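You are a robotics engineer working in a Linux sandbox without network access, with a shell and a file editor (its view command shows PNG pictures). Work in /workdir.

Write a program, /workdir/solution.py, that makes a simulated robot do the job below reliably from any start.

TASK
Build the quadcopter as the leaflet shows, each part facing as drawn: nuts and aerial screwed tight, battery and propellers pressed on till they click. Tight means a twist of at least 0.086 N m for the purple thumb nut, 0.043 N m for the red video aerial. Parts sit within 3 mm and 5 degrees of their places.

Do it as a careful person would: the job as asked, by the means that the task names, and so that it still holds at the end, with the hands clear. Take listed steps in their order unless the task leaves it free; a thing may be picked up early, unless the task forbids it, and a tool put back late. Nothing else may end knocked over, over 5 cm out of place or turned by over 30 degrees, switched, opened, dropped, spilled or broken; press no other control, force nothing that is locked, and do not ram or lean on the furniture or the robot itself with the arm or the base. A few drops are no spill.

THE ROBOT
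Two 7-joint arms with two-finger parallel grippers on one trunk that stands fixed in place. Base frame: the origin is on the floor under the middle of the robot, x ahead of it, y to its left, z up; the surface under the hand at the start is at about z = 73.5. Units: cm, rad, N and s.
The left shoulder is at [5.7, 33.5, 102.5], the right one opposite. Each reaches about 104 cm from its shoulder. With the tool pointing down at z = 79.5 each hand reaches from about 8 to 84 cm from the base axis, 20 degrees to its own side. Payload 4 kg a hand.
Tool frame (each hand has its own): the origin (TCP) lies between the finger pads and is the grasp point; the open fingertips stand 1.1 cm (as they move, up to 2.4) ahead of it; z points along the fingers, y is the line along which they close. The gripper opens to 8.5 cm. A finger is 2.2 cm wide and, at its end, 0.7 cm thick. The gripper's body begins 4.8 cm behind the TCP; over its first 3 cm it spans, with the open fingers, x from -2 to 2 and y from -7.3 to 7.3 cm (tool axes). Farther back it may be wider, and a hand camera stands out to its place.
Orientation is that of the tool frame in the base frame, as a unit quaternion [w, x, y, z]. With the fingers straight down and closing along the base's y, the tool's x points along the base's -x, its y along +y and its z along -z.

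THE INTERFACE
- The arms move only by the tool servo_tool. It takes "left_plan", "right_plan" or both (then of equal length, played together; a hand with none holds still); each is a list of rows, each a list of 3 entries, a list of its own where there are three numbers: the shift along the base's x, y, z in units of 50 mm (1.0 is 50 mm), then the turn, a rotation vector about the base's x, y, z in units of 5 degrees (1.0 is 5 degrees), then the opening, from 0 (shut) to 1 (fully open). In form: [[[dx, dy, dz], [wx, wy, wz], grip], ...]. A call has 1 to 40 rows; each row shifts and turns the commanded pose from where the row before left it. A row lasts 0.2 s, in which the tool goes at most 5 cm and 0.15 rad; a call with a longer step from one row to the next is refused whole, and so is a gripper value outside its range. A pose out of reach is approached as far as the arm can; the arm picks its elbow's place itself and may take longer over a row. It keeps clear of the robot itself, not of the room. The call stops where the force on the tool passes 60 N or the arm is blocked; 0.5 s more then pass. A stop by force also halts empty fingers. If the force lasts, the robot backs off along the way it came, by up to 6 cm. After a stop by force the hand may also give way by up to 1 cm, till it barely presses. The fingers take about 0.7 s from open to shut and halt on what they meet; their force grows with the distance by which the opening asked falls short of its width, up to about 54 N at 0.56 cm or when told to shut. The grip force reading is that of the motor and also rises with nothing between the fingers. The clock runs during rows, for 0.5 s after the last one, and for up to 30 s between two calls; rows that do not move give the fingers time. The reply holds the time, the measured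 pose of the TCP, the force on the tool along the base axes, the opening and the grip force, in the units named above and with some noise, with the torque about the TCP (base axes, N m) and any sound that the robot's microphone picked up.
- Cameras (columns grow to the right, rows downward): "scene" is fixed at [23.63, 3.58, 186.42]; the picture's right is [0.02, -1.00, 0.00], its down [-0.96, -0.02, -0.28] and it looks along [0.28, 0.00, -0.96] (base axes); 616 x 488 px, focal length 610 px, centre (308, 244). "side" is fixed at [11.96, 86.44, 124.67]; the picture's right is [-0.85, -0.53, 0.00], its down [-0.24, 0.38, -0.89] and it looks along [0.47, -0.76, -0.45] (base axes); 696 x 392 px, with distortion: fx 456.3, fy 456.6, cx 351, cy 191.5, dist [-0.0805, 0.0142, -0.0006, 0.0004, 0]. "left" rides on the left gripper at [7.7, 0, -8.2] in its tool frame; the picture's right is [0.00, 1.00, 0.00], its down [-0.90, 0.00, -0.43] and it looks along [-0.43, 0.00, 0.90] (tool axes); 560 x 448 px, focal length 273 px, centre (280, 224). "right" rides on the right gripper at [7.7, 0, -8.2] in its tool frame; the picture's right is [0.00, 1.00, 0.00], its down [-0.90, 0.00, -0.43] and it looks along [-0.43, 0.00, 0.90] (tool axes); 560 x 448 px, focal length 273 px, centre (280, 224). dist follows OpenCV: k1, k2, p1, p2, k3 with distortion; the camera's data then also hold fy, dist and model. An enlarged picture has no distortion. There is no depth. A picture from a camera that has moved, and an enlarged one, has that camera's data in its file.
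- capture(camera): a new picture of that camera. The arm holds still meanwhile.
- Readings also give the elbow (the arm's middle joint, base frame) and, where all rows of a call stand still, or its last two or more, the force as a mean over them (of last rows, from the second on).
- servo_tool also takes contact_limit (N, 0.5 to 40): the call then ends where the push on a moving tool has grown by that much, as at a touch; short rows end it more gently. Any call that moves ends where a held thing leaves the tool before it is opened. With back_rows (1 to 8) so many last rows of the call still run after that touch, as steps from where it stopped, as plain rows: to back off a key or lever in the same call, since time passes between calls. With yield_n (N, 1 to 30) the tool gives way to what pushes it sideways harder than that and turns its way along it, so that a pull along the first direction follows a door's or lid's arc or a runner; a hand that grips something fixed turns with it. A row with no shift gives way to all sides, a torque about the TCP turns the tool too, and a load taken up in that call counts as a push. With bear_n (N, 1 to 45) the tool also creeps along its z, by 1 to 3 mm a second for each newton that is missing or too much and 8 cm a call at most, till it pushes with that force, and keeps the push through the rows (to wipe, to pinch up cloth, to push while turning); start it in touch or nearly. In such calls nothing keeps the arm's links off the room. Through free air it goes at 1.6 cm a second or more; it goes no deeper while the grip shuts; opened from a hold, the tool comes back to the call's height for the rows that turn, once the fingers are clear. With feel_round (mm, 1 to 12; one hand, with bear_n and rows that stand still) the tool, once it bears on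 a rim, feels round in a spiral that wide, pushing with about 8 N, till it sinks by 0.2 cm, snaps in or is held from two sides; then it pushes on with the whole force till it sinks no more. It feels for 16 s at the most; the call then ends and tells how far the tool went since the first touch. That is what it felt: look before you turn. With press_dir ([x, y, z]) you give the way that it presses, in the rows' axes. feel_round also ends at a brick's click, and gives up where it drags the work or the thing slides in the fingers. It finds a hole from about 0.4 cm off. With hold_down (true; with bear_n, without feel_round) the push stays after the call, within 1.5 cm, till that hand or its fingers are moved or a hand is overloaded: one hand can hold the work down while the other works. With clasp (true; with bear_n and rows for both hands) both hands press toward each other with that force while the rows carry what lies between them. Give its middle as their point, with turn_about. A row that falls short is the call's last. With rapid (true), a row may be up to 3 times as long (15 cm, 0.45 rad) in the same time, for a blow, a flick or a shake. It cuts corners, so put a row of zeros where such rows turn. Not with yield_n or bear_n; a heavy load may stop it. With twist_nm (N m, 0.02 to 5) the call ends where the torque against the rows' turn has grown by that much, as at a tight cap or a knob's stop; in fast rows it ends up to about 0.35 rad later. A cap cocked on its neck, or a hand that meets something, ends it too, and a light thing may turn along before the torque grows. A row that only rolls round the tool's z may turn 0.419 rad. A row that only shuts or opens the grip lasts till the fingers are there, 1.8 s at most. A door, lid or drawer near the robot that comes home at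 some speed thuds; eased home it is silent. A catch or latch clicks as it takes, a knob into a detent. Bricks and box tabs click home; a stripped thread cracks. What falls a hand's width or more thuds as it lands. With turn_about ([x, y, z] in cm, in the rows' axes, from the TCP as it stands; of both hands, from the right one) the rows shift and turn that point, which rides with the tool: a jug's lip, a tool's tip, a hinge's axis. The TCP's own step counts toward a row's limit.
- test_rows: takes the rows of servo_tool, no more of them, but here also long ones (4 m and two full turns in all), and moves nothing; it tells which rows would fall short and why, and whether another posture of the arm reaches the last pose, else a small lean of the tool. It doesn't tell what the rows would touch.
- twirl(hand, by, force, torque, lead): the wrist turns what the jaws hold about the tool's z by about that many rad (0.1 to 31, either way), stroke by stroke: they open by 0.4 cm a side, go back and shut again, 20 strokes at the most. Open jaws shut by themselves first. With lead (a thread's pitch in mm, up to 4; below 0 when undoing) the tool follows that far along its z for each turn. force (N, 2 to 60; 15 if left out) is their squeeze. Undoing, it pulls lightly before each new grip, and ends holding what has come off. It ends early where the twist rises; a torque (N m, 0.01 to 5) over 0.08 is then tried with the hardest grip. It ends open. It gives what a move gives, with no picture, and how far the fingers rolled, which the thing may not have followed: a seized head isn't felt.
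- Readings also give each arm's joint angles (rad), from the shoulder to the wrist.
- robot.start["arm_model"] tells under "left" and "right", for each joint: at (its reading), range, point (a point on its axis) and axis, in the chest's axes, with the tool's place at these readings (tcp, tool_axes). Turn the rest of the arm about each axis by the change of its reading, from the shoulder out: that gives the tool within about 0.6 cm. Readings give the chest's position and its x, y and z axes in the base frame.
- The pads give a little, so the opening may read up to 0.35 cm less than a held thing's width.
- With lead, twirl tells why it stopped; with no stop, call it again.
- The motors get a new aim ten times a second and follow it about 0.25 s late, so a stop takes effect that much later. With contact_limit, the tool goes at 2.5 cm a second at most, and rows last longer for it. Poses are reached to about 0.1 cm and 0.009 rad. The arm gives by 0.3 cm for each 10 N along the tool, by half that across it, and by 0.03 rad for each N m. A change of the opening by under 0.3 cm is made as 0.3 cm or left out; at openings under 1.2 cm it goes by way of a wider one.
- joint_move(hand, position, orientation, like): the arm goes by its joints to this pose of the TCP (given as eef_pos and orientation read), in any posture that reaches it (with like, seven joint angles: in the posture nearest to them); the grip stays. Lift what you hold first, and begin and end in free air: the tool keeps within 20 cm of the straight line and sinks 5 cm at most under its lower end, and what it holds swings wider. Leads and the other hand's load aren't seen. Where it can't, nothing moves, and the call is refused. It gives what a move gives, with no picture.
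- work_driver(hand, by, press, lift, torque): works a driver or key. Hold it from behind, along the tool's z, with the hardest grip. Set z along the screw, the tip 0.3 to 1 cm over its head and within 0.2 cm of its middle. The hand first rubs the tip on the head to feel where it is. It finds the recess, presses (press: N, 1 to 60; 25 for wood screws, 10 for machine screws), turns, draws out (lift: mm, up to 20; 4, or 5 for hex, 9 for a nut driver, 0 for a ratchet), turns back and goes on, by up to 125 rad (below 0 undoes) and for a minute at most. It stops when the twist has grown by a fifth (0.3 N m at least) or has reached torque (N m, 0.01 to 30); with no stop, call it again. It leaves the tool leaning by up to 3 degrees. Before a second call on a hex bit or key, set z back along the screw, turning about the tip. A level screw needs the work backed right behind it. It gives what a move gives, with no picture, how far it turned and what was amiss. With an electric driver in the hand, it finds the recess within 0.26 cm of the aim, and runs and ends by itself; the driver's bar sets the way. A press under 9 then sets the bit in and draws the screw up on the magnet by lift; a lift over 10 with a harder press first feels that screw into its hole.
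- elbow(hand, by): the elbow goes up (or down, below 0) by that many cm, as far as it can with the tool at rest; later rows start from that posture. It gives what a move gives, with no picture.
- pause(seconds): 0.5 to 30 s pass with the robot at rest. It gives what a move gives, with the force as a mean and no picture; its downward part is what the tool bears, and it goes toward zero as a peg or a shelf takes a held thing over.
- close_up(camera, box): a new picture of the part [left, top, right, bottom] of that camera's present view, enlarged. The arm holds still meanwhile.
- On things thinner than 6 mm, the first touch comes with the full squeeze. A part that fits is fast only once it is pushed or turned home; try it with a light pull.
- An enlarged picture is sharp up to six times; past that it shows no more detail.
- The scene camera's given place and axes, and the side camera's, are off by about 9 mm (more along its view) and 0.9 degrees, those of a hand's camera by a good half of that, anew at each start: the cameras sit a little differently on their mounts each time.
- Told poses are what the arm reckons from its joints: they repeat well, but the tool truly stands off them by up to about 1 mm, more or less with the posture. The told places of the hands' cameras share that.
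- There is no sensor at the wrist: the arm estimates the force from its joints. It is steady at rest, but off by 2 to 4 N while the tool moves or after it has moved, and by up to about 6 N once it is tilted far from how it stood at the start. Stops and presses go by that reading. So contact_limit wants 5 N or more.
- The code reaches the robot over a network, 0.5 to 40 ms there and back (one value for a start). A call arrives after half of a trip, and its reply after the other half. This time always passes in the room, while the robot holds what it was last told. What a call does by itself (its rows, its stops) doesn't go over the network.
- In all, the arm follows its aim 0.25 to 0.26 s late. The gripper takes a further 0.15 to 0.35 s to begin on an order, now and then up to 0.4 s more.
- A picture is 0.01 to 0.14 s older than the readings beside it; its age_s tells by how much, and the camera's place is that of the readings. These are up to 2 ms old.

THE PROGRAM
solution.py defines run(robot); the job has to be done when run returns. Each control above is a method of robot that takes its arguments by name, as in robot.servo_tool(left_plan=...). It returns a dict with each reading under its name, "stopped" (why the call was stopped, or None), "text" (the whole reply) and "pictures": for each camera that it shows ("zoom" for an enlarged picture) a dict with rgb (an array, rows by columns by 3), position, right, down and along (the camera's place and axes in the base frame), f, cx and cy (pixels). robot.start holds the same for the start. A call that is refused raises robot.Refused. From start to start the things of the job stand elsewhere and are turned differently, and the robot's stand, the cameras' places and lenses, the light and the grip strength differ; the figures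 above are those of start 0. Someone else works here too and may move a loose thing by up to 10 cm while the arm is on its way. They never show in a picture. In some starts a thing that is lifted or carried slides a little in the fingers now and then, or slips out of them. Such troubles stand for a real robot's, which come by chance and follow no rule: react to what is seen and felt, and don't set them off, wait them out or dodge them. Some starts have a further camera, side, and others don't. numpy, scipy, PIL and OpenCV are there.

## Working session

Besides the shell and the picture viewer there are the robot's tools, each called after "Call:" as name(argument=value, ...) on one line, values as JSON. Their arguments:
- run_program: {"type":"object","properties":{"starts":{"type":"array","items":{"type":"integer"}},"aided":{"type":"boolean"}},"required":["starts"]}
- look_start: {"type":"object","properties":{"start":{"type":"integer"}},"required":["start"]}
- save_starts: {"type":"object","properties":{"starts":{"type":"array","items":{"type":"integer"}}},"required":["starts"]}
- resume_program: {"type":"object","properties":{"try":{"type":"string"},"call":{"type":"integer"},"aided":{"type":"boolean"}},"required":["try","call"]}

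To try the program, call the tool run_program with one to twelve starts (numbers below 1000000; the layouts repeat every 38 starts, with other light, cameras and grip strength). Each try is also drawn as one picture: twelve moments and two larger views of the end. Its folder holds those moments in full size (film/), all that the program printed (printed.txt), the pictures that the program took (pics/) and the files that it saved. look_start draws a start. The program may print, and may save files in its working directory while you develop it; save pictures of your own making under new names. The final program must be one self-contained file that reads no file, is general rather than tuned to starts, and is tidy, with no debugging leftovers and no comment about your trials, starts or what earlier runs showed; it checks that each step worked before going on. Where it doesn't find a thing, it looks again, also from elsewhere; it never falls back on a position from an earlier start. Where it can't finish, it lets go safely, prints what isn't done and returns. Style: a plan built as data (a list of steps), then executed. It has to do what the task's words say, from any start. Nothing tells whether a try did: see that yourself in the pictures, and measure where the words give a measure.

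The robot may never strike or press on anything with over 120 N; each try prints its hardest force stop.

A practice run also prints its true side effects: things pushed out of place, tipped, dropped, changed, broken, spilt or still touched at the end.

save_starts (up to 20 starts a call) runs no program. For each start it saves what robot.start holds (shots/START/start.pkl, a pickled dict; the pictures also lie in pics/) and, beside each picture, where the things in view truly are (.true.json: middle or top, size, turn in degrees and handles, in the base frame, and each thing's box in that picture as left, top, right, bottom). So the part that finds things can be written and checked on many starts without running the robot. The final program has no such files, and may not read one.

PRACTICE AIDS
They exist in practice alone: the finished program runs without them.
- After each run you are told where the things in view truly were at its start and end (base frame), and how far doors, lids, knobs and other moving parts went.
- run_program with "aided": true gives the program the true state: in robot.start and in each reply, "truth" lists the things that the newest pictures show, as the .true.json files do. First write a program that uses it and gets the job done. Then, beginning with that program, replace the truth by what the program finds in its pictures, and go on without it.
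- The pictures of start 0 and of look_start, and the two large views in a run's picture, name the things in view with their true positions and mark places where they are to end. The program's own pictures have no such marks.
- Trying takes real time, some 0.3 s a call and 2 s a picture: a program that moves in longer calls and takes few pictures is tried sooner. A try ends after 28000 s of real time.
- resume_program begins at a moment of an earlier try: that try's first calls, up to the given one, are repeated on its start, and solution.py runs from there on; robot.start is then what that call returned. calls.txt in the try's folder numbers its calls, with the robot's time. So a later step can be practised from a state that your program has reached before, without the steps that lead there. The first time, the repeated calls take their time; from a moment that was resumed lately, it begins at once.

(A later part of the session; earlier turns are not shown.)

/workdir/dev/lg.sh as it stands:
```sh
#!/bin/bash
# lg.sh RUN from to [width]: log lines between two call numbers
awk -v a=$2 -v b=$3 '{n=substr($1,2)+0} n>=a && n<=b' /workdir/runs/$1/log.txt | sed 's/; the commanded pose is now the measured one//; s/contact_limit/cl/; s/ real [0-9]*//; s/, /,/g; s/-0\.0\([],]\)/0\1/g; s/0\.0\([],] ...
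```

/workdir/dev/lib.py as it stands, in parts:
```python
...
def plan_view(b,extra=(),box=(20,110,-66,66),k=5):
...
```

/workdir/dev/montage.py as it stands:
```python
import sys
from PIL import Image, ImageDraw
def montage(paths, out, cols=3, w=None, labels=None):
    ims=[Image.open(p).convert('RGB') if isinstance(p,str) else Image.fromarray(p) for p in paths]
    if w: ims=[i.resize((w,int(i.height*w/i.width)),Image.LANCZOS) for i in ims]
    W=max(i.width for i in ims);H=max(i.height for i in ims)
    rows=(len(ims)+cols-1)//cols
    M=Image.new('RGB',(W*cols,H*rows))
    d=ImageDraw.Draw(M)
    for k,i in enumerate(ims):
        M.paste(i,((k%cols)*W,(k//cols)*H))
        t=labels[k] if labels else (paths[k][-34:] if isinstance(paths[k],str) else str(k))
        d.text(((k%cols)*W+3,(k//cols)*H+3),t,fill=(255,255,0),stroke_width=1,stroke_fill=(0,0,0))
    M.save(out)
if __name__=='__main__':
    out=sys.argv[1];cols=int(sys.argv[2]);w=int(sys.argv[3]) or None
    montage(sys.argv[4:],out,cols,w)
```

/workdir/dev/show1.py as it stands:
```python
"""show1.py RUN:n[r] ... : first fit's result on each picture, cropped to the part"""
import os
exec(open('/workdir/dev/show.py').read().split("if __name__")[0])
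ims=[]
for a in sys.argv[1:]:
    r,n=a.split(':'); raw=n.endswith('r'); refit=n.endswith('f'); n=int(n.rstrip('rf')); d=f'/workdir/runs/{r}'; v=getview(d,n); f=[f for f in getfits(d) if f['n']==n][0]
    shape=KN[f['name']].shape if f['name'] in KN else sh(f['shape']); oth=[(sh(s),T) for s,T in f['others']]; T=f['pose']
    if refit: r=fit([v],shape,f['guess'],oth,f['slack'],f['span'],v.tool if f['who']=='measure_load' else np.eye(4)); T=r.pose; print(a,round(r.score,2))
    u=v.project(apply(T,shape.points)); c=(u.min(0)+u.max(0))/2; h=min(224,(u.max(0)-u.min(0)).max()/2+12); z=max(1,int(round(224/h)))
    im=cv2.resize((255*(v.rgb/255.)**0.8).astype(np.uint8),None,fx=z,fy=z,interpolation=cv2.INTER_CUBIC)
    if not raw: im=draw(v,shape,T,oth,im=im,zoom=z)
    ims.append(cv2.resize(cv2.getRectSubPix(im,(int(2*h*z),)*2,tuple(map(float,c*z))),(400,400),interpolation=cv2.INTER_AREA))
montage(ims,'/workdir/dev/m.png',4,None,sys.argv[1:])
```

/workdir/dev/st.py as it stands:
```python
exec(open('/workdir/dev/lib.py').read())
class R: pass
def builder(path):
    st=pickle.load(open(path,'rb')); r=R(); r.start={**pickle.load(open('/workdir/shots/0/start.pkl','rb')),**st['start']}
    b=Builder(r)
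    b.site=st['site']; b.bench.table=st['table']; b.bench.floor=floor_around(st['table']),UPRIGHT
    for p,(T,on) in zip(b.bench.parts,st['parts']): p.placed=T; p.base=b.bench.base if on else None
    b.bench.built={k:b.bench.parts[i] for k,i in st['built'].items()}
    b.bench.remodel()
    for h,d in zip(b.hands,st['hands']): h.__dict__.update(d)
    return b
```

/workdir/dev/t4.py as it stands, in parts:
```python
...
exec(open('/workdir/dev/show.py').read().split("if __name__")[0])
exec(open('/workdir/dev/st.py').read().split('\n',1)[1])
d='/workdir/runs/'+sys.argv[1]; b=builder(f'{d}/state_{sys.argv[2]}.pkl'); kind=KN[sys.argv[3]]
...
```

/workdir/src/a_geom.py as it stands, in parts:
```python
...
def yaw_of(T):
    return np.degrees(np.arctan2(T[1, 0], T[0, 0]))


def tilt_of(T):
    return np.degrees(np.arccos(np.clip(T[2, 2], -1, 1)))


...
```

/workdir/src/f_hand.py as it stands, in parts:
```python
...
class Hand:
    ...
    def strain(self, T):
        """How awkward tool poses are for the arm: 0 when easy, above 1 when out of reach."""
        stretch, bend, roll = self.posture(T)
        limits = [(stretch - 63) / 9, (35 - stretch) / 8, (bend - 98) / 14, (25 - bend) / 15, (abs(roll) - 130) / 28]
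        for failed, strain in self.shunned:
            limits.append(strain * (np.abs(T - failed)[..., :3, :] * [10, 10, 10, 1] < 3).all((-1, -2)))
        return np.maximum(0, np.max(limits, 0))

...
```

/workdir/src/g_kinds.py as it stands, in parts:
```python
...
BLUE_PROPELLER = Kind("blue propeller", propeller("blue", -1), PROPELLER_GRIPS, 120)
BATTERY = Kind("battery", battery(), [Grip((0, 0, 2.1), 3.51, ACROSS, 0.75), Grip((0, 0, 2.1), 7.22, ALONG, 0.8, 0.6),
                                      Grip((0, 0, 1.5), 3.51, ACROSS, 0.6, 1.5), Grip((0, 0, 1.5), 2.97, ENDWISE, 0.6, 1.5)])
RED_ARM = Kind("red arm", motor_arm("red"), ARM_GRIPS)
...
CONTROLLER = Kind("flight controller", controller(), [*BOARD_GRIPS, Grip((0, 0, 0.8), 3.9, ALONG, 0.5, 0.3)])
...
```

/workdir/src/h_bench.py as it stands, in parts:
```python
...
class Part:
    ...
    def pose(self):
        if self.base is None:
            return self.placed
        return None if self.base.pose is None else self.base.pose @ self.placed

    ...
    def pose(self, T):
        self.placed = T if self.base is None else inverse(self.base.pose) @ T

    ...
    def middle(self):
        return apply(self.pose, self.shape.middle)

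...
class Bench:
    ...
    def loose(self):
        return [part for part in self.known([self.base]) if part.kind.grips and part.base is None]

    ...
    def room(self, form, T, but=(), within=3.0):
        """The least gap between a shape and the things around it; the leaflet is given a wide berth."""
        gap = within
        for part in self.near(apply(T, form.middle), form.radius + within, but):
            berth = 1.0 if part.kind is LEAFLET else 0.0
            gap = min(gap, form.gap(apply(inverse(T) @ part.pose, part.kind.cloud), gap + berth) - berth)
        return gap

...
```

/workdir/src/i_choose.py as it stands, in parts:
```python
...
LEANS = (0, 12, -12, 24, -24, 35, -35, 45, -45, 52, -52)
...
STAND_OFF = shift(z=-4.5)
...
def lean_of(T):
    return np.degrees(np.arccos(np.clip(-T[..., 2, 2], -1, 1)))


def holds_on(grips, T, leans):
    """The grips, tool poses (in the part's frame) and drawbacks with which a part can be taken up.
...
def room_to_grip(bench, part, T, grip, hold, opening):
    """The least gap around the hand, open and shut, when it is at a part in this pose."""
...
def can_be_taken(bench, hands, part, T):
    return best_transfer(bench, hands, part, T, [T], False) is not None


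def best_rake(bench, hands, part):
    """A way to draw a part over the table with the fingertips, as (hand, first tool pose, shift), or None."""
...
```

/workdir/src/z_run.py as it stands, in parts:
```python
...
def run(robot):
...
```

```bash
cd /workdir; dev/lg.sh 031_start4 140 156 150 | grep -v "^\[[0-9]*\] [lr] " | head -40; echo; dev/lg.sh 031_start3 340 349 150; dev/lg.sh 031_start3 388 397 150 | grep -v WORLD; ls runs/031_start{4,3,10,15,19,20}/v/scene* | tr '\n' ' '
```

```text
[141] > examine flight controller[56.8,-1.4,74.8]
[151]   fit#143 pin_down flight controller score 0.96 n3302 d[0,0.04,-0.13] rot[-1.9,-0.7,-0.2]
[151]   fit#143 pin_down flight controller score 0.47 n5914 d[0.03,-0.02,-0.26] rot[-1.9,-1.6,-0.2]
[151]   fit#143 pin_down flight controller score 0.48 n5910 d[-0.01,-0.02,-0.27] rot[-2.0,-1.3,-0.2]
[151]   fit#143 pin_down flight controller score 0.96 n3305 d[-0.03,0.02,-0.13] rot[-1.9,-0.7,-0.2]
[151]   fit#143 pin_down flight controller score 0.96 n3304 d[0.18,-0.17,0.01] rot[5.4,2.2,-4.7]
[151]   fit#143 pin_down flight controller score 0.96 n3305 d[-0.06,-0.01,-0.27] rot[-1.6,-9.8,4.2]
[151]   fit#143 pin_down flight controller score 0.48 n5915 d[0.03,0.05,-0.04] rot[1.2,2.7,3.6]
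[151]   fit#143 pin_down flight controller score 0.96 n3303 d[0.19,-0.12,0.02] rot[18.6,6.8,0.8]
[151]   fit#143 pin_down flight controller score 0.96 n3301 d[-0.06,0.21,-0.33] rot[-16.4,-11.1,7.0]
[151]   fit#143 pin_down flight controller score 0.96 n3303 d[0.07,0.23,0.09] rot[-5.8,-4.5,-0.1]
[151] < examine 1.0
[151] WORLD leaflet[85.1,-4.1,0.3] bottom plate[50.9,-0.7,176.4] top plate[43.6,42.5,-87.0] yellow propeller[40.8,-25.6,87.7] yellow propeller[67.3,-4
[151] STATE review 
[151] > mount flight controller
[151] > move_aside flight controller[57.0,-1.2,74.9]
[151] > take flight controller[57.0,-1.2,74.9] left lean12/12 open5.4 cost2.27
[154]   fit#154 spot flight controller score 0.96 n626 d[0,0.02,0.01] rot[0,0,-0.2]
[154]   fit#154 spot flight controller score 0.85 n746 d[0,0.02,0] rot[0,0,-0.2]
[154]   fit#154 spot flight controller score 0.96 n628 d[0,0.02,0.01] rot[0,0,-0.2]
[154]   fit#154 spot flight controller score 0.84 n753 d[0,0.02,0] rot[0,0,-0.2]
[154] TROUBLE the flight controller is not where it was
[154] > let_go left
[155] > let_go right
[156] > let_go left
[156] > let_go right

[340] l 30  t612 p[79.83,19.45,80.56] e[-0.06,-0.08,-0.12] w4.03 F[0.8,0.2,0.3]
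[341]   fit#341 spot thumb nut score 1.00 n365 d[0.03,-0.13,0] rot[0,0,-4.2]
[342] l 2  t613 p[80.87,19.32,78.96] e[-0.03,-0.09,-0.06] w3.02 F[-1.0,0.1,0.3]
[343] l 2 {'cl': 8} t615 p[81.82,19.3,76.66] e[-0.07,-0.04,-0.02] w3.02 F[0.8,0.3,1.5]
[344] l 1  t616 p[81.8,19.29,76.65] e[-0.09,-0.05,-0.03] w1.48 F[0.2,-0.1,1.6]
[345]   fit#345 measure_grasp thumb nut score 0.63 n438 d[-0.02,0.06,-0.01] rot[0,0,0.3]
[345]   fit#345 measure_grasp thumb nut score 0.64 n437 d[-0.02,0.06,-0.01] rot[0,0,-3.8]
[345]   fit#345 measure_grasp thumb nut score 0.63 n446 d[-0.02,0.06,-0.02] rot[0,0,12.3]
[345]   fit#345 measure_grasp thumb nut score 0.63 n441 d[-0.02,0.06,-0.01] rot[0,0,4.5]
[345]   fit#345 measure_grasp thumb nut score 0.65 n443 d[-0.02,0.06,-0.01] rot[0,0,-0.3]
[345]   fit#345 measure_grasp thumb nut score 0.63 n442 d[-0.02,0.06,-0.01] rot[0,0,-0.5]
[345]   fit#345 measure_grasp thumb nut score 0.64 n458 d[-0.02,0.06,-0.01] rot[0,0,0.6]
[345]   fit#345 measure_grasp thumb nut score 0.63 n438 d[-0.02,0.06,-0.01] rot[0,0,11.7]
[345]   fit#345 measure_grasp thumb nut score 0.63 n447 d[-0.02,0.06,-0.01] rot[0,0,2.7]
[346] l 1  t617 p[81.81,19.27,78.02] e[-0.08,-0.11,-0.15] w1.48 F[-0.1,0.4,-1.2]
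[346] < take 1.0
[346] > set_down left 
[347] l 8  t620 p[63.68,15.91,77.97] e[-0.1,-0.06,-0.03] w1.48 F[0.5,-0.8,-0.5]
[348]   fit#348 measure_load thumb nut score 0.68 n442 d[0,0.02,-0.04] rot[0.7,-0.4,0]
[348]   fit#348 measure_load thumb nut score 0.75 n419 d[-0.18,-0.07,-0.31] rot[-0.9,3.0,-1.0]
[348] TROUBLE the thumb nut has slid in the fingers
[348] > let_go left
[349] l 1  t620 p[63.68,15.83,79.47] e[-0.1,-0.12,-0.06] w1.48 F[0.3,0.2,-0.4]
[388] l 23  t699 p[80.05,19.3,80.68] e[0.09,0,-0.13] w4.03 F[-0.8,-0.1,-0.1]
[389]   fit#389 spot thumb nut score 1.00 n367 d[0.02,-0.12,0] rot[0,0,-0.6]
[390] l 2  t700 p[80.85,19.28,78.9] e[0.11,0.02,-0.11] w3.02 F[-0.7,0.2,-0.2]
[391] l 2 {'cl': 8} t702 p[81.85,19.28,76.59] e[0.11,0.06,-0.11] w3.02 F[-1.4,-0.1,1.0]
[392] l 1  t703 p[81.84,19.28,76.54] e[0.1,0.06,-0.16] w1.48 F[-0.6,-0.1,0.3]
[393]   fit#393 measure_grasp thumb nut score 0.71 n435 d[0.01,0.02,-0.02] rot[0,-0.1,-8.5]
[394] l 1  t704 p[81.87,19.21,78.11] e[0.13,0.01,-0.12] w1.48 F[-0.9,-0.3,-0.7]
[394] < take 1.0
[394] > set_down left 
[395] l 8  t706 p[63.66,15.86,77.87] e[0.07,-0.01,-0.06] w1.48 F[1.2,0.2,0.8]
[396]   fit#396 measure_load thumb nut score 0.55 n451 d[0.01,0,-0.03] rot[0.2,-0.5,0]
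[396]   fit#396 measure_load thumb nut score 0.61 n426 d[-0.18,-0.09,-0.29] rot[-1.6,3.2,0.3]
[396]   fit#396 measure_load thumb nut score 0.62 n427 d[-0.4,-0.18,0.25] rot[-1.6,3.2,0.3]
[396]   fit#396 measure_load thumb nut score 0.61 n426 d[-0.32,-0.16,-0.29] rot[-4.6,9.1,0.8]
[396]   fit#396 measure_load thumb nut score 0.61 n427 d[-0.02,-0.01,-0.3] rot[1.2,-3.1,0.3]
[396]   fit#396 measure_load thumb nut score 0.61 n429 d[-0.16,-0.12,-0.29] rot[-3.1,2.4,3.9]
[396]   fit#396 measure_load thumb nut score 0.60 n419 d[-0.21,-0.05,-0.3] rot[0,4.2,-3.6]
[396] TROUBLE the thumb nut has slid in the fingers
[396] > let_go left
[397] l 1  t708 p[63.71,15.93,79.32] e[0.07,0.03,-0.08] w1.48 F[-0.2,-0.6,-2.0]
runs/031_start10/v/scene232.png runs/031_start10/v/scene386.png runs/031_start10/v/scene457.png runs/031_start10/v/scene528.png runs/031_start10/v/scene599.png runs/031_start10/v/scene670.png runs/031_start10/v/scene741.png runs/031_start10/v/scene812.png runs/031_start10/v/scene98.png runs/031_start15/v/scene1014.png runs/031_start15/v/scene1045.png runs/031_start15/v/scene344.png runs/031_start15/v/scene510.png runs/031_start15/v/scene616.png runs/031_start15/v/scene750.png runs/031_start15/v/scene833.png runs/031_start15/v/scene890.png runs/031_start15/v/scene921.png runs/031_start15/v/scene952.png runs/031_start15/v/scene98.png runs/031_start15/v/scene983.png runs/031_start19/v/scene217.png runs/031_start19/v/scene268.png runs/031_start19/v/scene334.png runs/031_start19/v/scene412.png runs/031_start19/v/scene469.png runs/031_start19/v/scene579.png runs/031_start19/v/scene622.png runs/031_start19/v/scene653.png runs/031_start19/v/scene684.png runs/031_start19/v/scene715.png runs/031_start19/v/scene746.png runs/031_start19/v/scene777.png runs/031_start20/v/scene1007.png runs/031_start20/v/scene1038.png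 runs/031_start20/v/scene1069.png runs/031_start20/v/scene164.png runs/031_start20/v/scene322.png runs/031_start20/v/scene373.png runs/031_start20/v/scene484.png runs/031_start20/v/scene549.png runs/031_start20/v/scene622.png runs/031_start20/v/scene709.png runs/031_start20/v/scene774.png runs/031_start20/v/scene81.png runs/031_start20/v/scene856.png runs/031_start20/v/scene914.png runs/031_start20/v/scene945.png runs/031_start20/v/scene976.png runs/031_start3/v/scene198.png runs/031_start3/v/scene357.png runs/031_start3/v/scene405.png runs/031_start3/v/scene449.png runs/031_start3/v/scene505.png runs/031_start3/v/scene618.png runs/031_start4/v/scene112.png runs/031_start4/v/scene157.png runs/031_start4/v/scene202.png runs/031_start4/v/scene247.png runs/031_start4/v/scene292.png runs/031_start4/v/scene359.png runs/031_start4/v/scene404.png 
```

```bash
cd /workdir; python3 - <<'E'
import subprocess,cv2,numpy as np
ims=[]
for args in (['031_start3:348','031_start3:348r','031_start3:396','031_start3:396r'],['031_start4:154','031_start4:154r','031_start3:393','031_start3:393r']):
    subprocess.run(['python3','dev/show1.py',*args]); ims.append(cv2.imread('dev/m.png'))
cv2.imwrite('dev/m.png',np.vstack(ims))
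E
cat src/d_fit.py
```

```text
# ----------------------------------------------------------------------------
# Measuring: the edges of a shape are fitted to the edges in a picture.
# ----------------------------------------------------------------------------

# Colour contrast is judged mostly by hue, since glare and shade change brightness.
CONTRAST = np.array([[0.13, 0.13, 0.13], [-0.5, 1.0, -0.5], [0.7, 0.0, -0.7]])
# The light on the two sides of an edge: either may lie in shade.
LIGHTINGS = [(1, 1), (1, 0.4), (0.4, 1)]


class View:
    """A picture with the pose of its camera (x right, y down, z along)."""

    def __init__(self, picture, correction=np.eye(4)):
        axes = np.column_stack([picture[key] for key in ("right", "down", "along")])
        self.told = pose(Rotation.from_matrix(axes).as_matrix(), picture["position"])
        self.camera = self.told @ correction
        self.rgb = picture["rgb"]
        self.f = picture["f"]
        self.centre = np.array([picture["cx"], picture["cy"]]) - 0.5
        self.size = np.array(self.rgb.shape[1::-1])
        self.blurred = {}

    @property
    def eye(self):
        return self.camera[:3, 3]

    def project(self, points):
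        local = apply(inverse(self.camera), points)
        return self.centre + self.f * local[..., :2] / np.maximum(local[..., 2:], 0.5)

    def rays(self, pixels):
        local = (np.asarray(pixels, float) - self.centre) / self.f
        return unit(np.concatenate([local, np.ones_like(local[..., :1])], -1)) @ self.camera[:3, :3].T

    def on_level(self, pixels, z):
        rays = self.rays(pixels)
        return self.eye + rays * (z - self.eye[2]) / np.minimum(rays[..., 2:], -0.05)

    def inside(self, pixels, margin=0):
        return ((pixels >= margin) & (pixels < self.size - 1 - margin)).all(-1)

    def colours(self, pixels, blur):
        blur = max(0.5, round(2 * blur) / 2)
        if blur not in self.blurred:
            self.blurred[blur] = cv2.GaussianBlur(np.float32(self.rgb @ CONTRAST.T), (0, 0), blur)
        return cv2.remap(self.blurred[blur], np.float32(pixels), None, cv2.INTER_LINEAR,
                         borderMode=cv2.BORDER_REPLICATE)

    def expect(self, scene, pixels):
        """Distance, paint and colour to be expected at the pixels; a scene lists (shape, pose)."""
        rays = self.rays(pixels)
        reach, paint = np.full(len(rays), np.inf), np.full(len(rays), MAT)
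        facing_up = np.ones(len(rays))
        for shape, T in scene:
            r, p, normal = shape.cast(apply(inverse(T), self.eye), rays @ T[:3, :3])
            nearer = r < reach
            reach[nearer], paint[nearer] = r[nearer], p[nearer]
            facing_up[nearer] = normal[nearer] @ T[2, :3]
        shade = 0.6 + 0.4 * np.clip(facing_up, -0.4, 1)
        return reach, paint, (PAINT_RGB[paint] * shade[:, None]) @ CONTRAST.T


class Outline:
    """Points on those edges of a shape that should show in a view."""

    def __init__(self, view, shape, T, others=(), count=700):
        eye = apply(inverse(T), view.eye)
        facing = shape.planes[:, :3] @ eye > shape.planes[:, 3]
        first, second = shape.edges[:, 2], shape.edges[:, 3]
        bend = (shape.planes[first, :3] * shape.planes[second, :3]).sum(1)
        edges = shape.edges[(facing[first] != facing[second]) | (facing[first] & (bend < 0.5))]
        ends = view.project(apply(T, shape.points[edges[:, :2]]))
        lengths = np.linalg.norm(ends[:, 1] - ends[:, 0], axis=1)
        marks = np.r_[0, np.cumsum(lengths)]
        along = np.arange(0.5, marks[-1], max(2.0, min(8.0, marks[-1] / (3 * count))))
        which = np.searchsorted(marks, along) - 1
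        share = ((along - marks[which]) / lengths[which])[:, None]
        corners = edges[which, :2]
        points = shape.points[corners[:, 0]] * (1 - share) + shape.points[corners[:, 1]] * share
        normals = unit(ends[which, 1] - ends[which, 0])[:, ::-1] * [1, -1]
        pixels = view.project(apply(T, points))
        keep = view.inside(pixels, 4)
        points, normals, pixels = points[keep], normals[keep], pixels[keep]

        distance = np.linalg.norm(points - eye, axis=1)
        aside = normals * (0.02 * view.f / distance)[:, None]
        reach, paint, colour = (a.reshape(2, len(points), *a.shape[1:]) for a in view.expect(
            [(shape, T), *others], np.concatenate([pixels - aside, pixels + aside])))
        changes = np.stack([after * colour[1] - before * colour[0] for before, after in LIGHTINGS], -1)
        mirrors_mat = (paint == STEEL).any(0) & (paint == MAT).any(0)
        keep = ((reach.min(0) > distance - 0.35) & (paint != UNSURE).all(0) & ~mirrors_mat
                & (np.linalg.norm(changes[..., 0], axis=1) > 12))
        self.points, self.normals = points[keep], normals[keep]
        self.changes = changes[keep] / np.linalg.norm(changes[keep], axis=1, keepdims=True)

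    def __len__(self):
        return len(self.points)


class Matches:
    """For each outline point, the edges of the right colours that lie across it."""

    def __init__(self, view, outline, T, span):
        self.view, self.points, self.normals = view, outline.points, outline.normals
        placed = apply(T, outline.points)
        self.pixels = view.project(placed)
        self.scale = view.f / np.linalg.norm(placed - view.eye, axis=1)
        stride = max(0.5, span * np.median(self.scale) / 14)
        self.offsets = np.arange(-15, 16) * stride
        across = self.pixels[:, None] + self.normals[:, None] * self.offsets[:, None]
        sideways = self.normals[:, None, ::-1] * [1, -1] * max(1.0, stride)
        profile = sum(view.colours(across + k * sideways, 0.6 * stride) for k in (-1, 0, 1)) / 3
        slope = (profile[:, 2:] - profile[:, :-2]) * max(1.0, 1 / stride)
        agreeing = (slope @ outline.changes).max(2)
        strength = np.linalg.norm(slope, axis=2)
        self.evidence = np.maximum(agreeing, 0) ** 2 / (strength ** 2 + 8.0 ** 2)
        before, here, after = agreeing[:, :-2], agreeing[:, 1:-1], agreeing[:, 2:]
        peaks = (here > before) & (here >= after) & view.inside(across[:, 2:-2], 1)
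        bulge = np.where(peaks, before - 2 * here + after, -1)
        self.places = self.offsets[2:-2] + stride * 0.5 * (before - after) / bulge * peaks
        self.weights = self.evidence[:, 1:-1] * peaks

    def best_slide(self):
        """The shift in the picture (pixels) that lays the outline best on the edges."""
        steps = np.arange(-12, 13)
        slides = np.stack(np.meshgrid(steps, steps), -1).reshape(-1, 2)
        slides = slides[np.linalg.norm(slides, axis=1) <= 12]
        columns = np.rint(slides @ self.normals.T).astype(int) + 14
        votes = self.evidence[np.arange(len(self.normals)), columns].mean(1)
        return slides[votes.argmax()] * (self.offsets[1] - self.offsets[0])

    def misfit(self, T, tolerance, slide=(0, 0)):
        """Gap (cm) from each point to its likeliest edge, and the trust in it."""
        moved = ((self.view.project(apply(T, self.points)) - self.pixels) * self.normals).sum(1)
        gaps = (self.places - moved[:, None]) / self.scale[:, None]
        expected = (self.normals @ slide / self.scale)[:, None]
        likelihood = self.weights * np.exp(-0.5 * ((gaps - expected) / tolerance) ** 2)
        rows, best = np.arange(len(gaps)), likelihood.argmax(1)
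        return gaps[rows, best], likelihood[rows, best]

    def equations(self, T, pivot):
        """How a small shift, and turn about the pivot, moves each point across its edge."""
        placed = apply(T, self.points)
        camera = self.view.camera
        local = apply(inverse(camera), placed)
        lean = (self.normals * local[:, :2]).sum(1) / local[:, 2]
        across = np.c_[self.normals, -lean] * (self.view.f / local[:, 2] / self.scale)[:, None]
        across = across @ camera[:3, :3].T
        return np.c_[across, np.cross(placed - pivot, across)]


class Fit:
    """A measured pose, and the share of its outline that lies on edges."""

    def __init__(self, T, score=0.0, seen=0):
        self.pose, self.score, self.seen = T, score, seen


def fit(views, shape, guess, others, slack, span, frame=np.eye(4)):
    """Fit a shape to the views, starting within span of the truth.

    The slack tells how far the pose may stray from the guess: along the frame's
    axes (cm), then about them (degrees).
    """
    axes = np.kron(np.eye(2), frame[:3, :3])
    stiffness = axes / np.r_[slack[:3], np.radians(slack[3:])] ** 2 @ axes.T
    coarseness = max(np.linalg.norm(apply(guess, shape.middle) - view.eye) / view.f for view in views)
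    finest = max(0.02, 0.9 * coarseness)
    T, first = guess, True
    while True:
        tolerance = max(finest, span / 4)
        outlines = [(view, Outline(view, shape, T, others)) for view in views]
        found = [Matches(view, outline, T, 4 * tolerance) for view, outline in outlines if len(outline) > 10]
        if not found:
            return Fit(guess)
        slides = [m.best_slide() if first else np.zeros(2) for m in found]
        for narrowing in (0.7, 0.85, 0.7, 0.6, 0.5):
            pivot = apply(T, shape.middle)
            rows = np.concatenate([m.equations(T, pivot) for m in found])
            gaps, trust = np.concatenate([m.misfit(T, max(0.8 * finest, narrowing * tolerance), slide)
                                          for m, slide in zip(found, slides)], 1)
            slides = [np.zeros(2)] * len(found)
            weights = trust / (trust + 0.15) / (2.5 * tolerance) ** 2 * min(1.0, 400 / len(gaps))
            strayed = np.r_[pivot - apply(guess, shape.middle), to_step(T @ inverse(guess))[3:]]
            information = rows.T @ (rows * weights[:, None])
            step = np.linalg.solve(information + stiffness, rows.T @ (weights * gaps) - stiffness @ strayed)
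            T = about(pivot, from_step(step)) @ T
        if span <= 2 * finest:
            break
        span, first = span / 2, False
    trust = np.concatenate([m.misfit(T, 1.5 * finest)[1] for m in found])
    return Fit(T, float(np.mean(trust > 0.2)), len(trust))


def best_fit(view, shape, guesses, others, slack, span, frame=np.eye(4), enough=0.68):
    """The best fit from several guesses, which are tried only till one is good enough."""
    best = Fit(guesses[0])
    for guess in guesses:
        found = fit([view], shape, guess, others, slack, span, frame)
        best = found if found.score > best.score else best
        if best.score >= enough:
            break
    return best
```

View /workdir/dev/m.png

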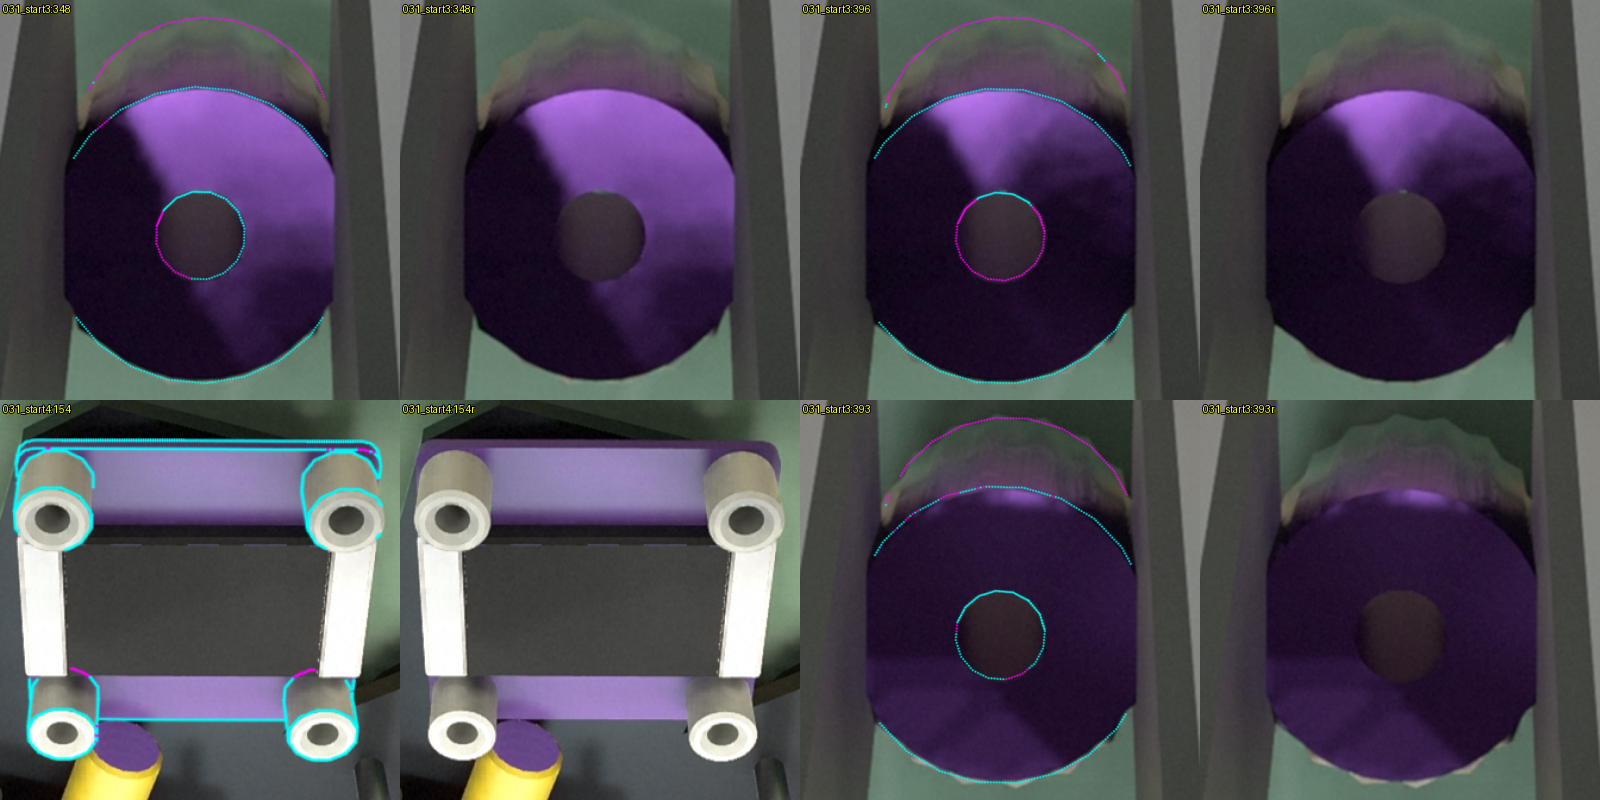

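```bash
cd /workdir; cat dev/lib.py | head -60; cat dev/t5.py; sed -n '/^def likeness/,/^def /p' src/e_find.py; ls runs/031_start{15,19,20,10}/state_* | tr '\n' ' '
```

```text
import sys,glob,pickle,json,time
sys.path.insert(0,'/workdir/dev')
for f in sorted(glob.glob('/workdir/src/[a-z]_*.py')): exec(compile(open(f).read(),f,'exec'))
from montage import montage
def draw(view,shape,T,others=(),col=(255,0,255),im=None,zoom=1,span=0.1):
    if im is None: im=cv2.resize((255*(view.rgb/255.)**0.8).astype(np.uint8),None,fx=zoom,fy=zoom,interpolation=cv2.INTER_CUBIC)
    o=Outline(view,shape,T,others,count=3000)
    if len(o):
        g,t=Matches(view,o,T,span).misfit(T,0.4*span)
        for u,tt in zip((view.project(apply(T,o.points))+0.5)*zoom-0.5,t):
            cv2.circle(im,(int(u[0]*16),int(u[1]*16)),12,(0,255,255) if tt>0.2 else col,-1,cv2.LINE_AA,4)
    return im
def wire(view,solids,T,im=None,col=(255,0,255),zoom=1):
    if im is None: im=cv2.resize((255*(view.rgb/255.)**0.7).astype(np.uint8),None,fx=zoom,fy=zoom,interpolation=cv2.INTER_CUBIC)
    sh=Shape(solids); u=(view.project(apply(T,sh.points))+.5)*zoom-.5
    for e in sh.edges: cv2.line(im,tuple(np.int32(u[e[0]]*16)),tuple(np.int32(u[e[1]]*16)),col,1,cv2.LINE_AA,4)
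    return im
def truth(s):
    out={}
    for f in glob.glob(f'/workdir/shots/{s}/pics/*.true.json'):
        d=json.load(open(f))
        for a in (d if isinstance(d,list) else d['things']): out[(a['name'],tuple(a['centre']))]=a
    return list(out.values())
def plan_view(b,extra=(),box=(20,110,-66,66),k=5):
    im=np.full((int((box[1]-box[0])*k),int((box[3]-box[2])*k),3),90,np.uint8)
    px=lambda P:np.int32(np.c_[(box[3]-P[:,1])*k,(box[1]-P[:,0])*k])
    cv2.fillConvexPoly(im,px(b.table),(100,140,112))
    items=[(p.shape,p.pose) for p in b.known()]+list(extra)
    sol=[(apply(T,s.rings.reshape(-1,3)),s.paint) for shp,T in items for s in shp.solids]
    for P,c in sorted(sol,key=lambda a:a[0][:,2].max()):
        h=cv2.convexHull(px(P))
        if c=='unsure': cv2.polylines(im,[h],True,(255,0,255))
        else: cv2.fillConvexPoly(im,h,PAINTS[c])
    for y in (33.5,-33.5): cv2.circle(im,tuple(map(int,px(np.array([[5.7,y]]))[0])),int(72*k),(255,255,255))
    return im
"""offline: can each kind be righted from each of its stable poses?"""
exec(open('/workdir/dev/t3.py').read().split("if __name__")[0])
from scipy.spatial import ConvexHull, Delaunay
def com(kind):
    P=kind.shape.points; lo,hi=P.min(0),P.max(0); g=np.random.default_rng(0).uniform(lo,hi,(60000,3)); ins=np.zeros(len(g),bool)
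    for f in kind.shape.faces: ins|=((g@kind.shape.planes[f,:3].T-kind.shape.planes[f,3]).max(1)<0)
    return g[ins].mean(0)
def stable(kind):
    P=kind.shape.points; H=ConvexHull(P); c=com(kind); out=[]
    for eq in np.unique(H.equations.round(2),axis=0):
        n=unit(eq[:3]); d=(P@n).max(); on=P[P@n>d-0.03]
        R=Rotation.align_vectors([[0,0,-1]],[n])[0].as_matrix(); q=(on@R.T)[:,:2]; cc=(R@c)[:2]
        try: h=ConvexHull(q)
        except Exception: continue
        m=-(h.equations[:,:2]@cc+h.equations[:,2]).max()
        if m>0.08 and all(min(np.degrees(np.arccos(np.clip(apply(turn('z',s),n)@o,-1,1))) for s in kind.spins)>25 for o,_,_ in out): out.append((n,pose(R),m))
    return out
B=world(0); b=B.bench; site=B.site=np.r_[54,-2,204.]
b.base.pose=flat(*site,TABLE)
keep=[b.leaflet,b.base]
kinds=[k for k,_ in INVENTORY if k.grips and k not in (BLUE_PROPELLER,WHITE_ARM,BOTTOM)]
if sys.argv[1:]: kinds=[k for k in kinds if any(a in k.name for a in sys.argv[1:])]
rng=np.random.default_rng(1)
for p in b.parts:
    if p not in keep: p.pose=None
for k in kinds:
    p=next(p for p in b.parts if p.kind is k)
    st=next(x for x in PLAN if x.kind is k); seats=[b.base.pose@place_in_drone(st)@turn('z',a) for a in k.spins]
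    for n,rest,m in stable(k):
        if tilt_of(rest)<5: continue
        for spot in ((55,28),(42,-25),(66,-26)):
            t=time.time(); p.pose=resting(k,spot,rest)[rng.integers(24)]; line=f"{k.name} down{n.round(1)} m{m:.2f} {spot}"
            for _ in range(5):
                if best_transfer(b,B.hands,p,p.pose,seats,True): line+=' OK'; break
                if not can_be_taken(b,B.hands,p,p.pose): line+=' RAKE'; break
                o=best_relay(b,B.hands,p,site,seats)
                if not o: line+=' NONE'; break
                line+=f" ({o.hand.name[0]} g{k.grips.index(o.grip) if False else [id(g) for g in k.grips].index(id(o.grip))} c{o.cost:.1f} lean{lean_of(p.pose@o.hold):.0f}/{lean_of(o.goal@o.hold):.0f} tilt{tilt_of(o.goal):.0f})"
                p.pose=o.goal
                if 5<tilt_of(o.goal) and abs(tilt_of(o.goal)-tilt_of(rest))>3:
                    n2=-p.pose[2,:3]; cand=stable(k); r=max(cand,key=lambda c:(c[0]@n2 if tilt_of(c[1])<tilt_of(p.pose) else -2))[1]
                    p.pose=resting(k,p.middle[:2],r)[rng.integers(24)]; line+=f"->{tilt_of(r):.0f}"; 
            print(line,round(time.time()-t),'s',flush=True)
    p.pose=None
def likeness(view, shape, T, others=()):
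    """How well the tones in a view agree with a shape in this pose, each tone counting alike."""
    corners = view.project(apply(T, shape.points))
    low, high = np.clip(corners.min(0), 0, view.size - 1), np.clip(corners.max(0), 0, view.size - 1)
    pixels = np.stack(np.meshgrid(*np.linspace(low, high, 45).T), -1).reshape(-1, 2)
    reach, paint, _ = view.expect([(shape, T)], pixels)
    expected = np.where(reach < view.expect(others, pixels)[0], TONE_OF_PAINT[paint], -1)
    expected[paint == STEEL] = -1
    columns, rows = np.rint(pixels).astype(int).T
    seen = tones_of(view)[rows, columns]
    agreement = SPEAKS_FOR[seen, expected]
    counts = np.bincount(expected[expected >= 0], minlength=len(TONES))
    sums = np.bincount(expected[expected >= 0], agreement[expected >= 0], len(TONES))
    weights = np.sqrt(counts)
    return float((sums / np.maximum(counts, 1)) @ weights / max(weights.sum(), 1))


runs/031_start10/state_138.pkl runs/031_start10/state_153.pkl runs/031_start10/state_170.pkl runs/031_start10/state_189.pkl runs/031_start10/state_205.pkl runs/031_start10/state_221.pkl runs/031_start10/state_283.pkl runs/031_start10/state_314.pkl runs/031_start10/state_332.pkl runs/031_start10/state_374.pkl runs/031_start10/state_455.pkl runs/031_start10/state_526.pkl runs/031_start10/state_55.pkl runs/031_start10/state_597.pkl runs/031_start10/state_668.pkl runs/031_start10/state_739.pkl runs/031_start10/state_810.pkl runs/031_start10/state_881.pkl runs/031_start15/state_1012.pkl runs/031_start15/state_1043.pkl runs/031_start15/state_1074.pkl runs/031_start15/state_133.pkl runs/031_start15/state_148.pkl runs/031_start15/state_181.pkl runs/031_start15/state_199.pkl runs/031_start15/state_232.pkl runs/031_start15/state_265.pkl runs/031_start15/state_297.pkl runs/031_start15/state_316.pkl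 runs/031_start15/state_383.pkl runs/031_start15/state_446.pkl runs/031_start15/state_481.pkl runs/031_start15/state_499.pkl runs/031_start15/state_55.pkl runs/031_start15/state_550.pkl runs/031_start15/state_571.pkl runs/031_start15/state_604.pkl runs/031_start15/state_666.pkl runs/031_start15/state_712.pkl runs/031_start15/state_790.pkl runs/031_start15/state_822.pkl runs/031_start15/state_872.pkl runs/031_start15/state_919.pkl runs/031_start15/state_950.pkl runs/031_start15/state_981.pkl runs/031_start19/state_142.pkl runs/031_start19/state_179.pkl runs/031_start19/state_195.pkl runs/031_start19/state_256.pkl runs/031_start19/state_308.pkl runs/031_start19/state_374.pkl runs/031_start19/state_452.pkl runs/031_start19/state_509.pkl runs/031_start19/state_55.pkl runs/031_start19/state_567.pkl runs/031_start19/state_619.pkl runs/031_start19/state_651.pkl runs/031_start19/state_682.pkl runs/031_start19/state_713.pkl runs/031_start19/state_744.pkl runs/031_start19/state_775.pkl runs/031_start19/state_806.pkl runs/031_start20/state_1005.pkl runs/031_start20/state_1036.pkl runs/031_start20/state_1067.pkl runs/031_start20/state_1098.pkl runs/031_start20/state_120.pkl runs/031_start20/state_152.pkl runs/031_start20/state_204.pkl runs/031_start20/state_272.pkl runs/031_start20/state_290.pkl runs/031_start20/state_310.pkl runs/031_start20/state_361.pkl runs/031_start20/state_413.pkl runs/031_start20/state_470.pkl runs/031_start20/state_523.pkl runs/031_start20/state_55.pkl runs/031_start20/state_588.pkl runs/031_start20/state_683.pkl runs/031_start20/state_748.pkl runs/031_start20/state_813.pkl runs/031_start20/state_844.pkl runs/031_start20/state_896.pkl runs/031_start20/state_943.pkl runs/031_start20/state_974.pkl 
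```

```bash
cd /workdir; python3 - <<'E'
import cv2,numpy as np
ims=[]
for f in ('031_start15/v/scene890.png','031_start19/v/scene622.png','031_start20/v/scene945.png','031_start10/v/scene457.png'):
    im=cv2.imread('runs/'+f); ims.append(im)
cv2.imwrite('dev/m.png',np.vstack([np.hstack(ims[:2]),np.hstack(ims[2:])]))
E
```

```text
(no output)
```

View /workdir/dev/m.png

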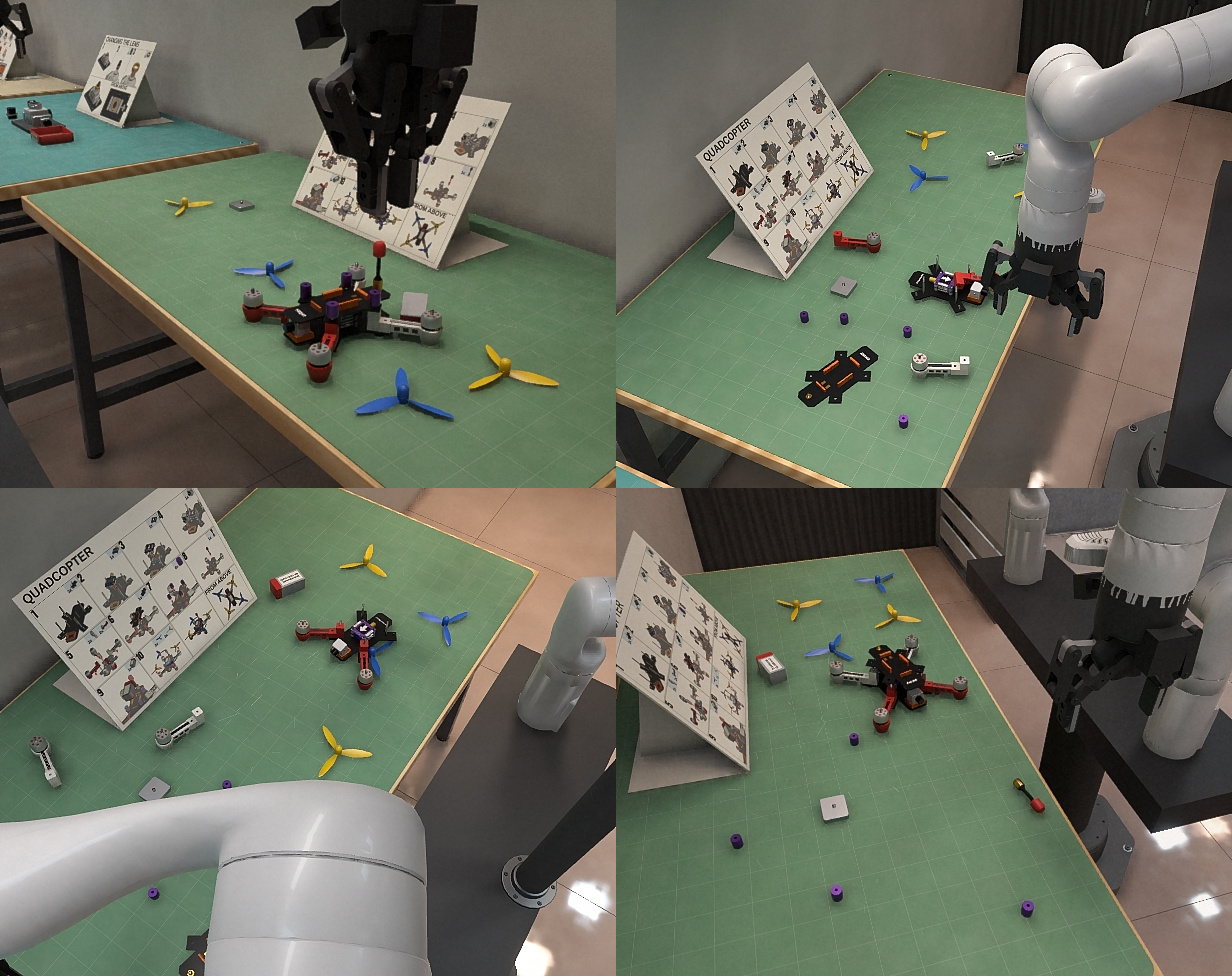

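```bash
cd /workdir; cat > dev/t6.py <<'E'
exec(open('/workdir/dev/st.py').read())
ims=[]
for path,kind in (('031_start15/state_919',BATTERY),('031_start19/state_651',RED_ARM),('031_start20/state_943',BLUE_PROPELLER),('031_start4/state_151',CONTROLLER)):
    B=builder(f'/workdir/runs/{path}.pkl'); b=B.bench
    p=min((p for p in b.loose() if p.kind is kind),key=lambda p:np.linalg.norm(p.middle-b.base.middle))
    t=time.time()
    print(path,p.middle.round(1),'tilt',round(tilt_of(p.pose)),'base',b.base.pose[:3,3].round(1),round(yaw_of(b.base.pose)),'room',round(b.room(p.shape,p.pose,[p]),2))
    print('  take',can_be_taken(b,B.hands,p,p.pose),'rake',best_rake(b,B.hands,p) is not None, round(time.time()-t))
    rooms=[]
    for grip,hold,dr in holds_on(kind.grips,p.pose,LEANS):
        r=room_to_grip(b,p,p.pose,grip,hold,min(8.5,grip.width+0.8)); s=min(max(h.strain(p.pose@hold),h.strain(p.pose@hold@STAND_OFF)) for h in B.hands)
        rooms.append((round(r,2),round(float(s),2),[id(g) for g in kind.grips].index(id(grip)),round(lean_of(p.pose@hold))))
    print('  ',len(rooms),sorted((r for r in rooms if r[1]<1),reverse=True)[:6])
    c=b.base.pose[:2,3]; ims.append(plan_view(b,box=(c[0]-20,c[0]+20,c[1]-20,c[1]+20),k=10))
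cv2.imwrite('/workdir/dev/m.png',np.hstack([cv2.resize(i,(400,400)) for i in ims])[...,::-1])
E
python3 dev/t6.py; dev/lg.sh 031_start20 300 780 130 | grep "TROUBLE\|INJECT\|> take\|passed\|force" | head -40
```

```text
031_start15/state_919 [ 67.  -31.7  74.9] tilt 179 base [ 58.2 -26.   73.5] 172 room -0.63
  take False rake False 5
   86 [(np.float64(-0.26), 0.0, 2, 12), (np.float64(-0.26), 0.0, 2, 12), (np.float64(-0.43), 0.32, 1, 12), (np.float64(-0.44), 0.0, 0, 12), (np.float64(-0.44), 0.0, 0, 12), (np.float64(-0.47), 0.0, 2, 12)]
031_start19/state_651 [56.  22.1 75.9] tilt 95 base [62.1 24.  73.5] -180 room 0.03
  take False rake False 6
   84 [(np.float64(-0.2), 0.58, 3, 28), (np.float64(-0.2), 0.0, 3, 28), (np.float64(-0.29), 0.87, 3, 15), (np.float64(-0.29), 0.0, 3, 15), (np.float64(-0.32), 0.67, 3, 19), (np.float64(-0.32), 0.0, 3, 19)]
031_start20/state_943 [ 39.2 -25.7  74.9] tilt 8 base [ 44.2 -29.6  73.5] 78 room -0.05
  take False rake False 7
   442 [(np.float64(-0.17), 0.75, 0, 52), (np.float64(-0.2), 0.53, 0, 8), (np.float64(-0.2), 0.0, 0, 8), (np.float64(-0.26), 0.76, 0, 36), (np.float64(-0.26), 0.07, 0, 36), (np.float64(-0.28), 0.75, 0, 45)]
031_start4/state_151 [57.  -1.2 74.9] tilt 180 base [51.1 -0.7 73.5] 176 room 0.05
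  take True rake True 4
   126 [(np.float64(0.25), 0.44, 1, 12), (np.float64(0.25), 0.44, 1, 12), (np.float64(-0.02), 0.43, 0, 12), (np.float64(-0.02), 0.43, 0, 12), (np.float64(-0.18), 0.42, 1, 12), (np.float64(-0.18), 0.42, 1, 12)]
[307] l 11 {'cl': 8} t592 p[38.1,-5.24,77.82] e[0,0,0] w2.41 F[-0.9,0.6,1.0] stopped in row 9 (left hand): the force on the tool c
[310] > take red arm[61.9,-6.6,76.0] right lean0/0 open3.1 cost0.33
[318] INJECT red arm 1 12
[319] TROUBLE the red arm slipped out of the fingers
[361] > take red arm[31.7,11.2,76.0] left lean0/0 open3.1 cost0.45
[369] INJECT red arm 8 22
[370] TROUBLE the red arm slipped out of the fingers
[413] > take red arm[57.2,-3.5,74.7] right lean26/26 open4.3 cost1.27
[426] r 10 {'cl': 6} t865 p[56.43,-5.42,76.79] e[0,0,0] w2.76 F[-0.7,-1.5,1.6] stopped in row 8 (right hand): the force on the too
[439] > take red arm[60,-4.0,74.7] right lean52/38 open3.6 cost2.18
[451] r 10 {'cl': 6} t915 p[57.06,-22.57,78.2] e[0,0,0] w2.79 F[-0.7,-2.1,0.3] stopped in row 8 (right hand): the force on the too
[454] > take red arm[60,-20,75.9] right lean0/0 open3.1 cost0.51
[467] r 30 {'cl': 8} t938 p[39.74,-9.93,76.89] e[0,0,0] w1.6 F[-1.0,-1.0,0.5] stopped in row 28 (right hand): the force on the too
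[470] > take red arm[34.1,-3.7,74.6] right lean26/26 open4.3 cost1.25
[479] TROUBLE the red arm has slid in the fingers
[480] INJECT red arm 6 8
[481] TROUBLE the red arm slipped out of the fingers
[523] > take red arm[60.6,-20.9,74.7] right lean46/46 open4.3 cost2.60
[535] r 10 {'cl': 6} t1082 p[55.77,-20.4,77.92] e[0,0,0] w2.76 F[-1.9,-1.7,2.0] stopped in row 8 (right hand): the force on the to
[538] > take red arm[60,-19.9,75.9] right lean0/0 open3.1 cost0.37
[545] INJECT red arm 9 16
[546] TROUBLE the red arm slipped out of the fingers
[588] > take red arm[43.7,-5.9,77.3] right lean54/41 open3.1 cost3.36
[601] r 10 {'cl': 6} t1225 p[59.61,-21.27,78.27] e[0,0,0] w1.6 F[-0.8,-3.0,2.9] stopped in row 7 (right hand): the force on the to
[604] > take red arm[56.0,-24.0,76.0] right lean0/0 open3.1 cost0.54
[613] TROUBLE the right hand fell short of its pose
[683] > take red arm[54.8,-24.2,76.0] right lean0/0 open3.1 cost0.00
[698] > take red arm[56.1,-13.9,76.0] right lean0/0 open4.3 cost0.75
[705] INJECT red arm 5 26
[706] TROUBLE the red arm slipped out of the fingers
[748] > take red arm[55.7,-20.6,76.0] right lean0/0 open3.1 cost0.01
[763] > take red arm[56.0,-14.0,76.0] right lean0/0 open3.1 cost0.58
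[770] INJECT red arm 6 18
[771] TROUBLE the red arm slipped out of the fingers
```

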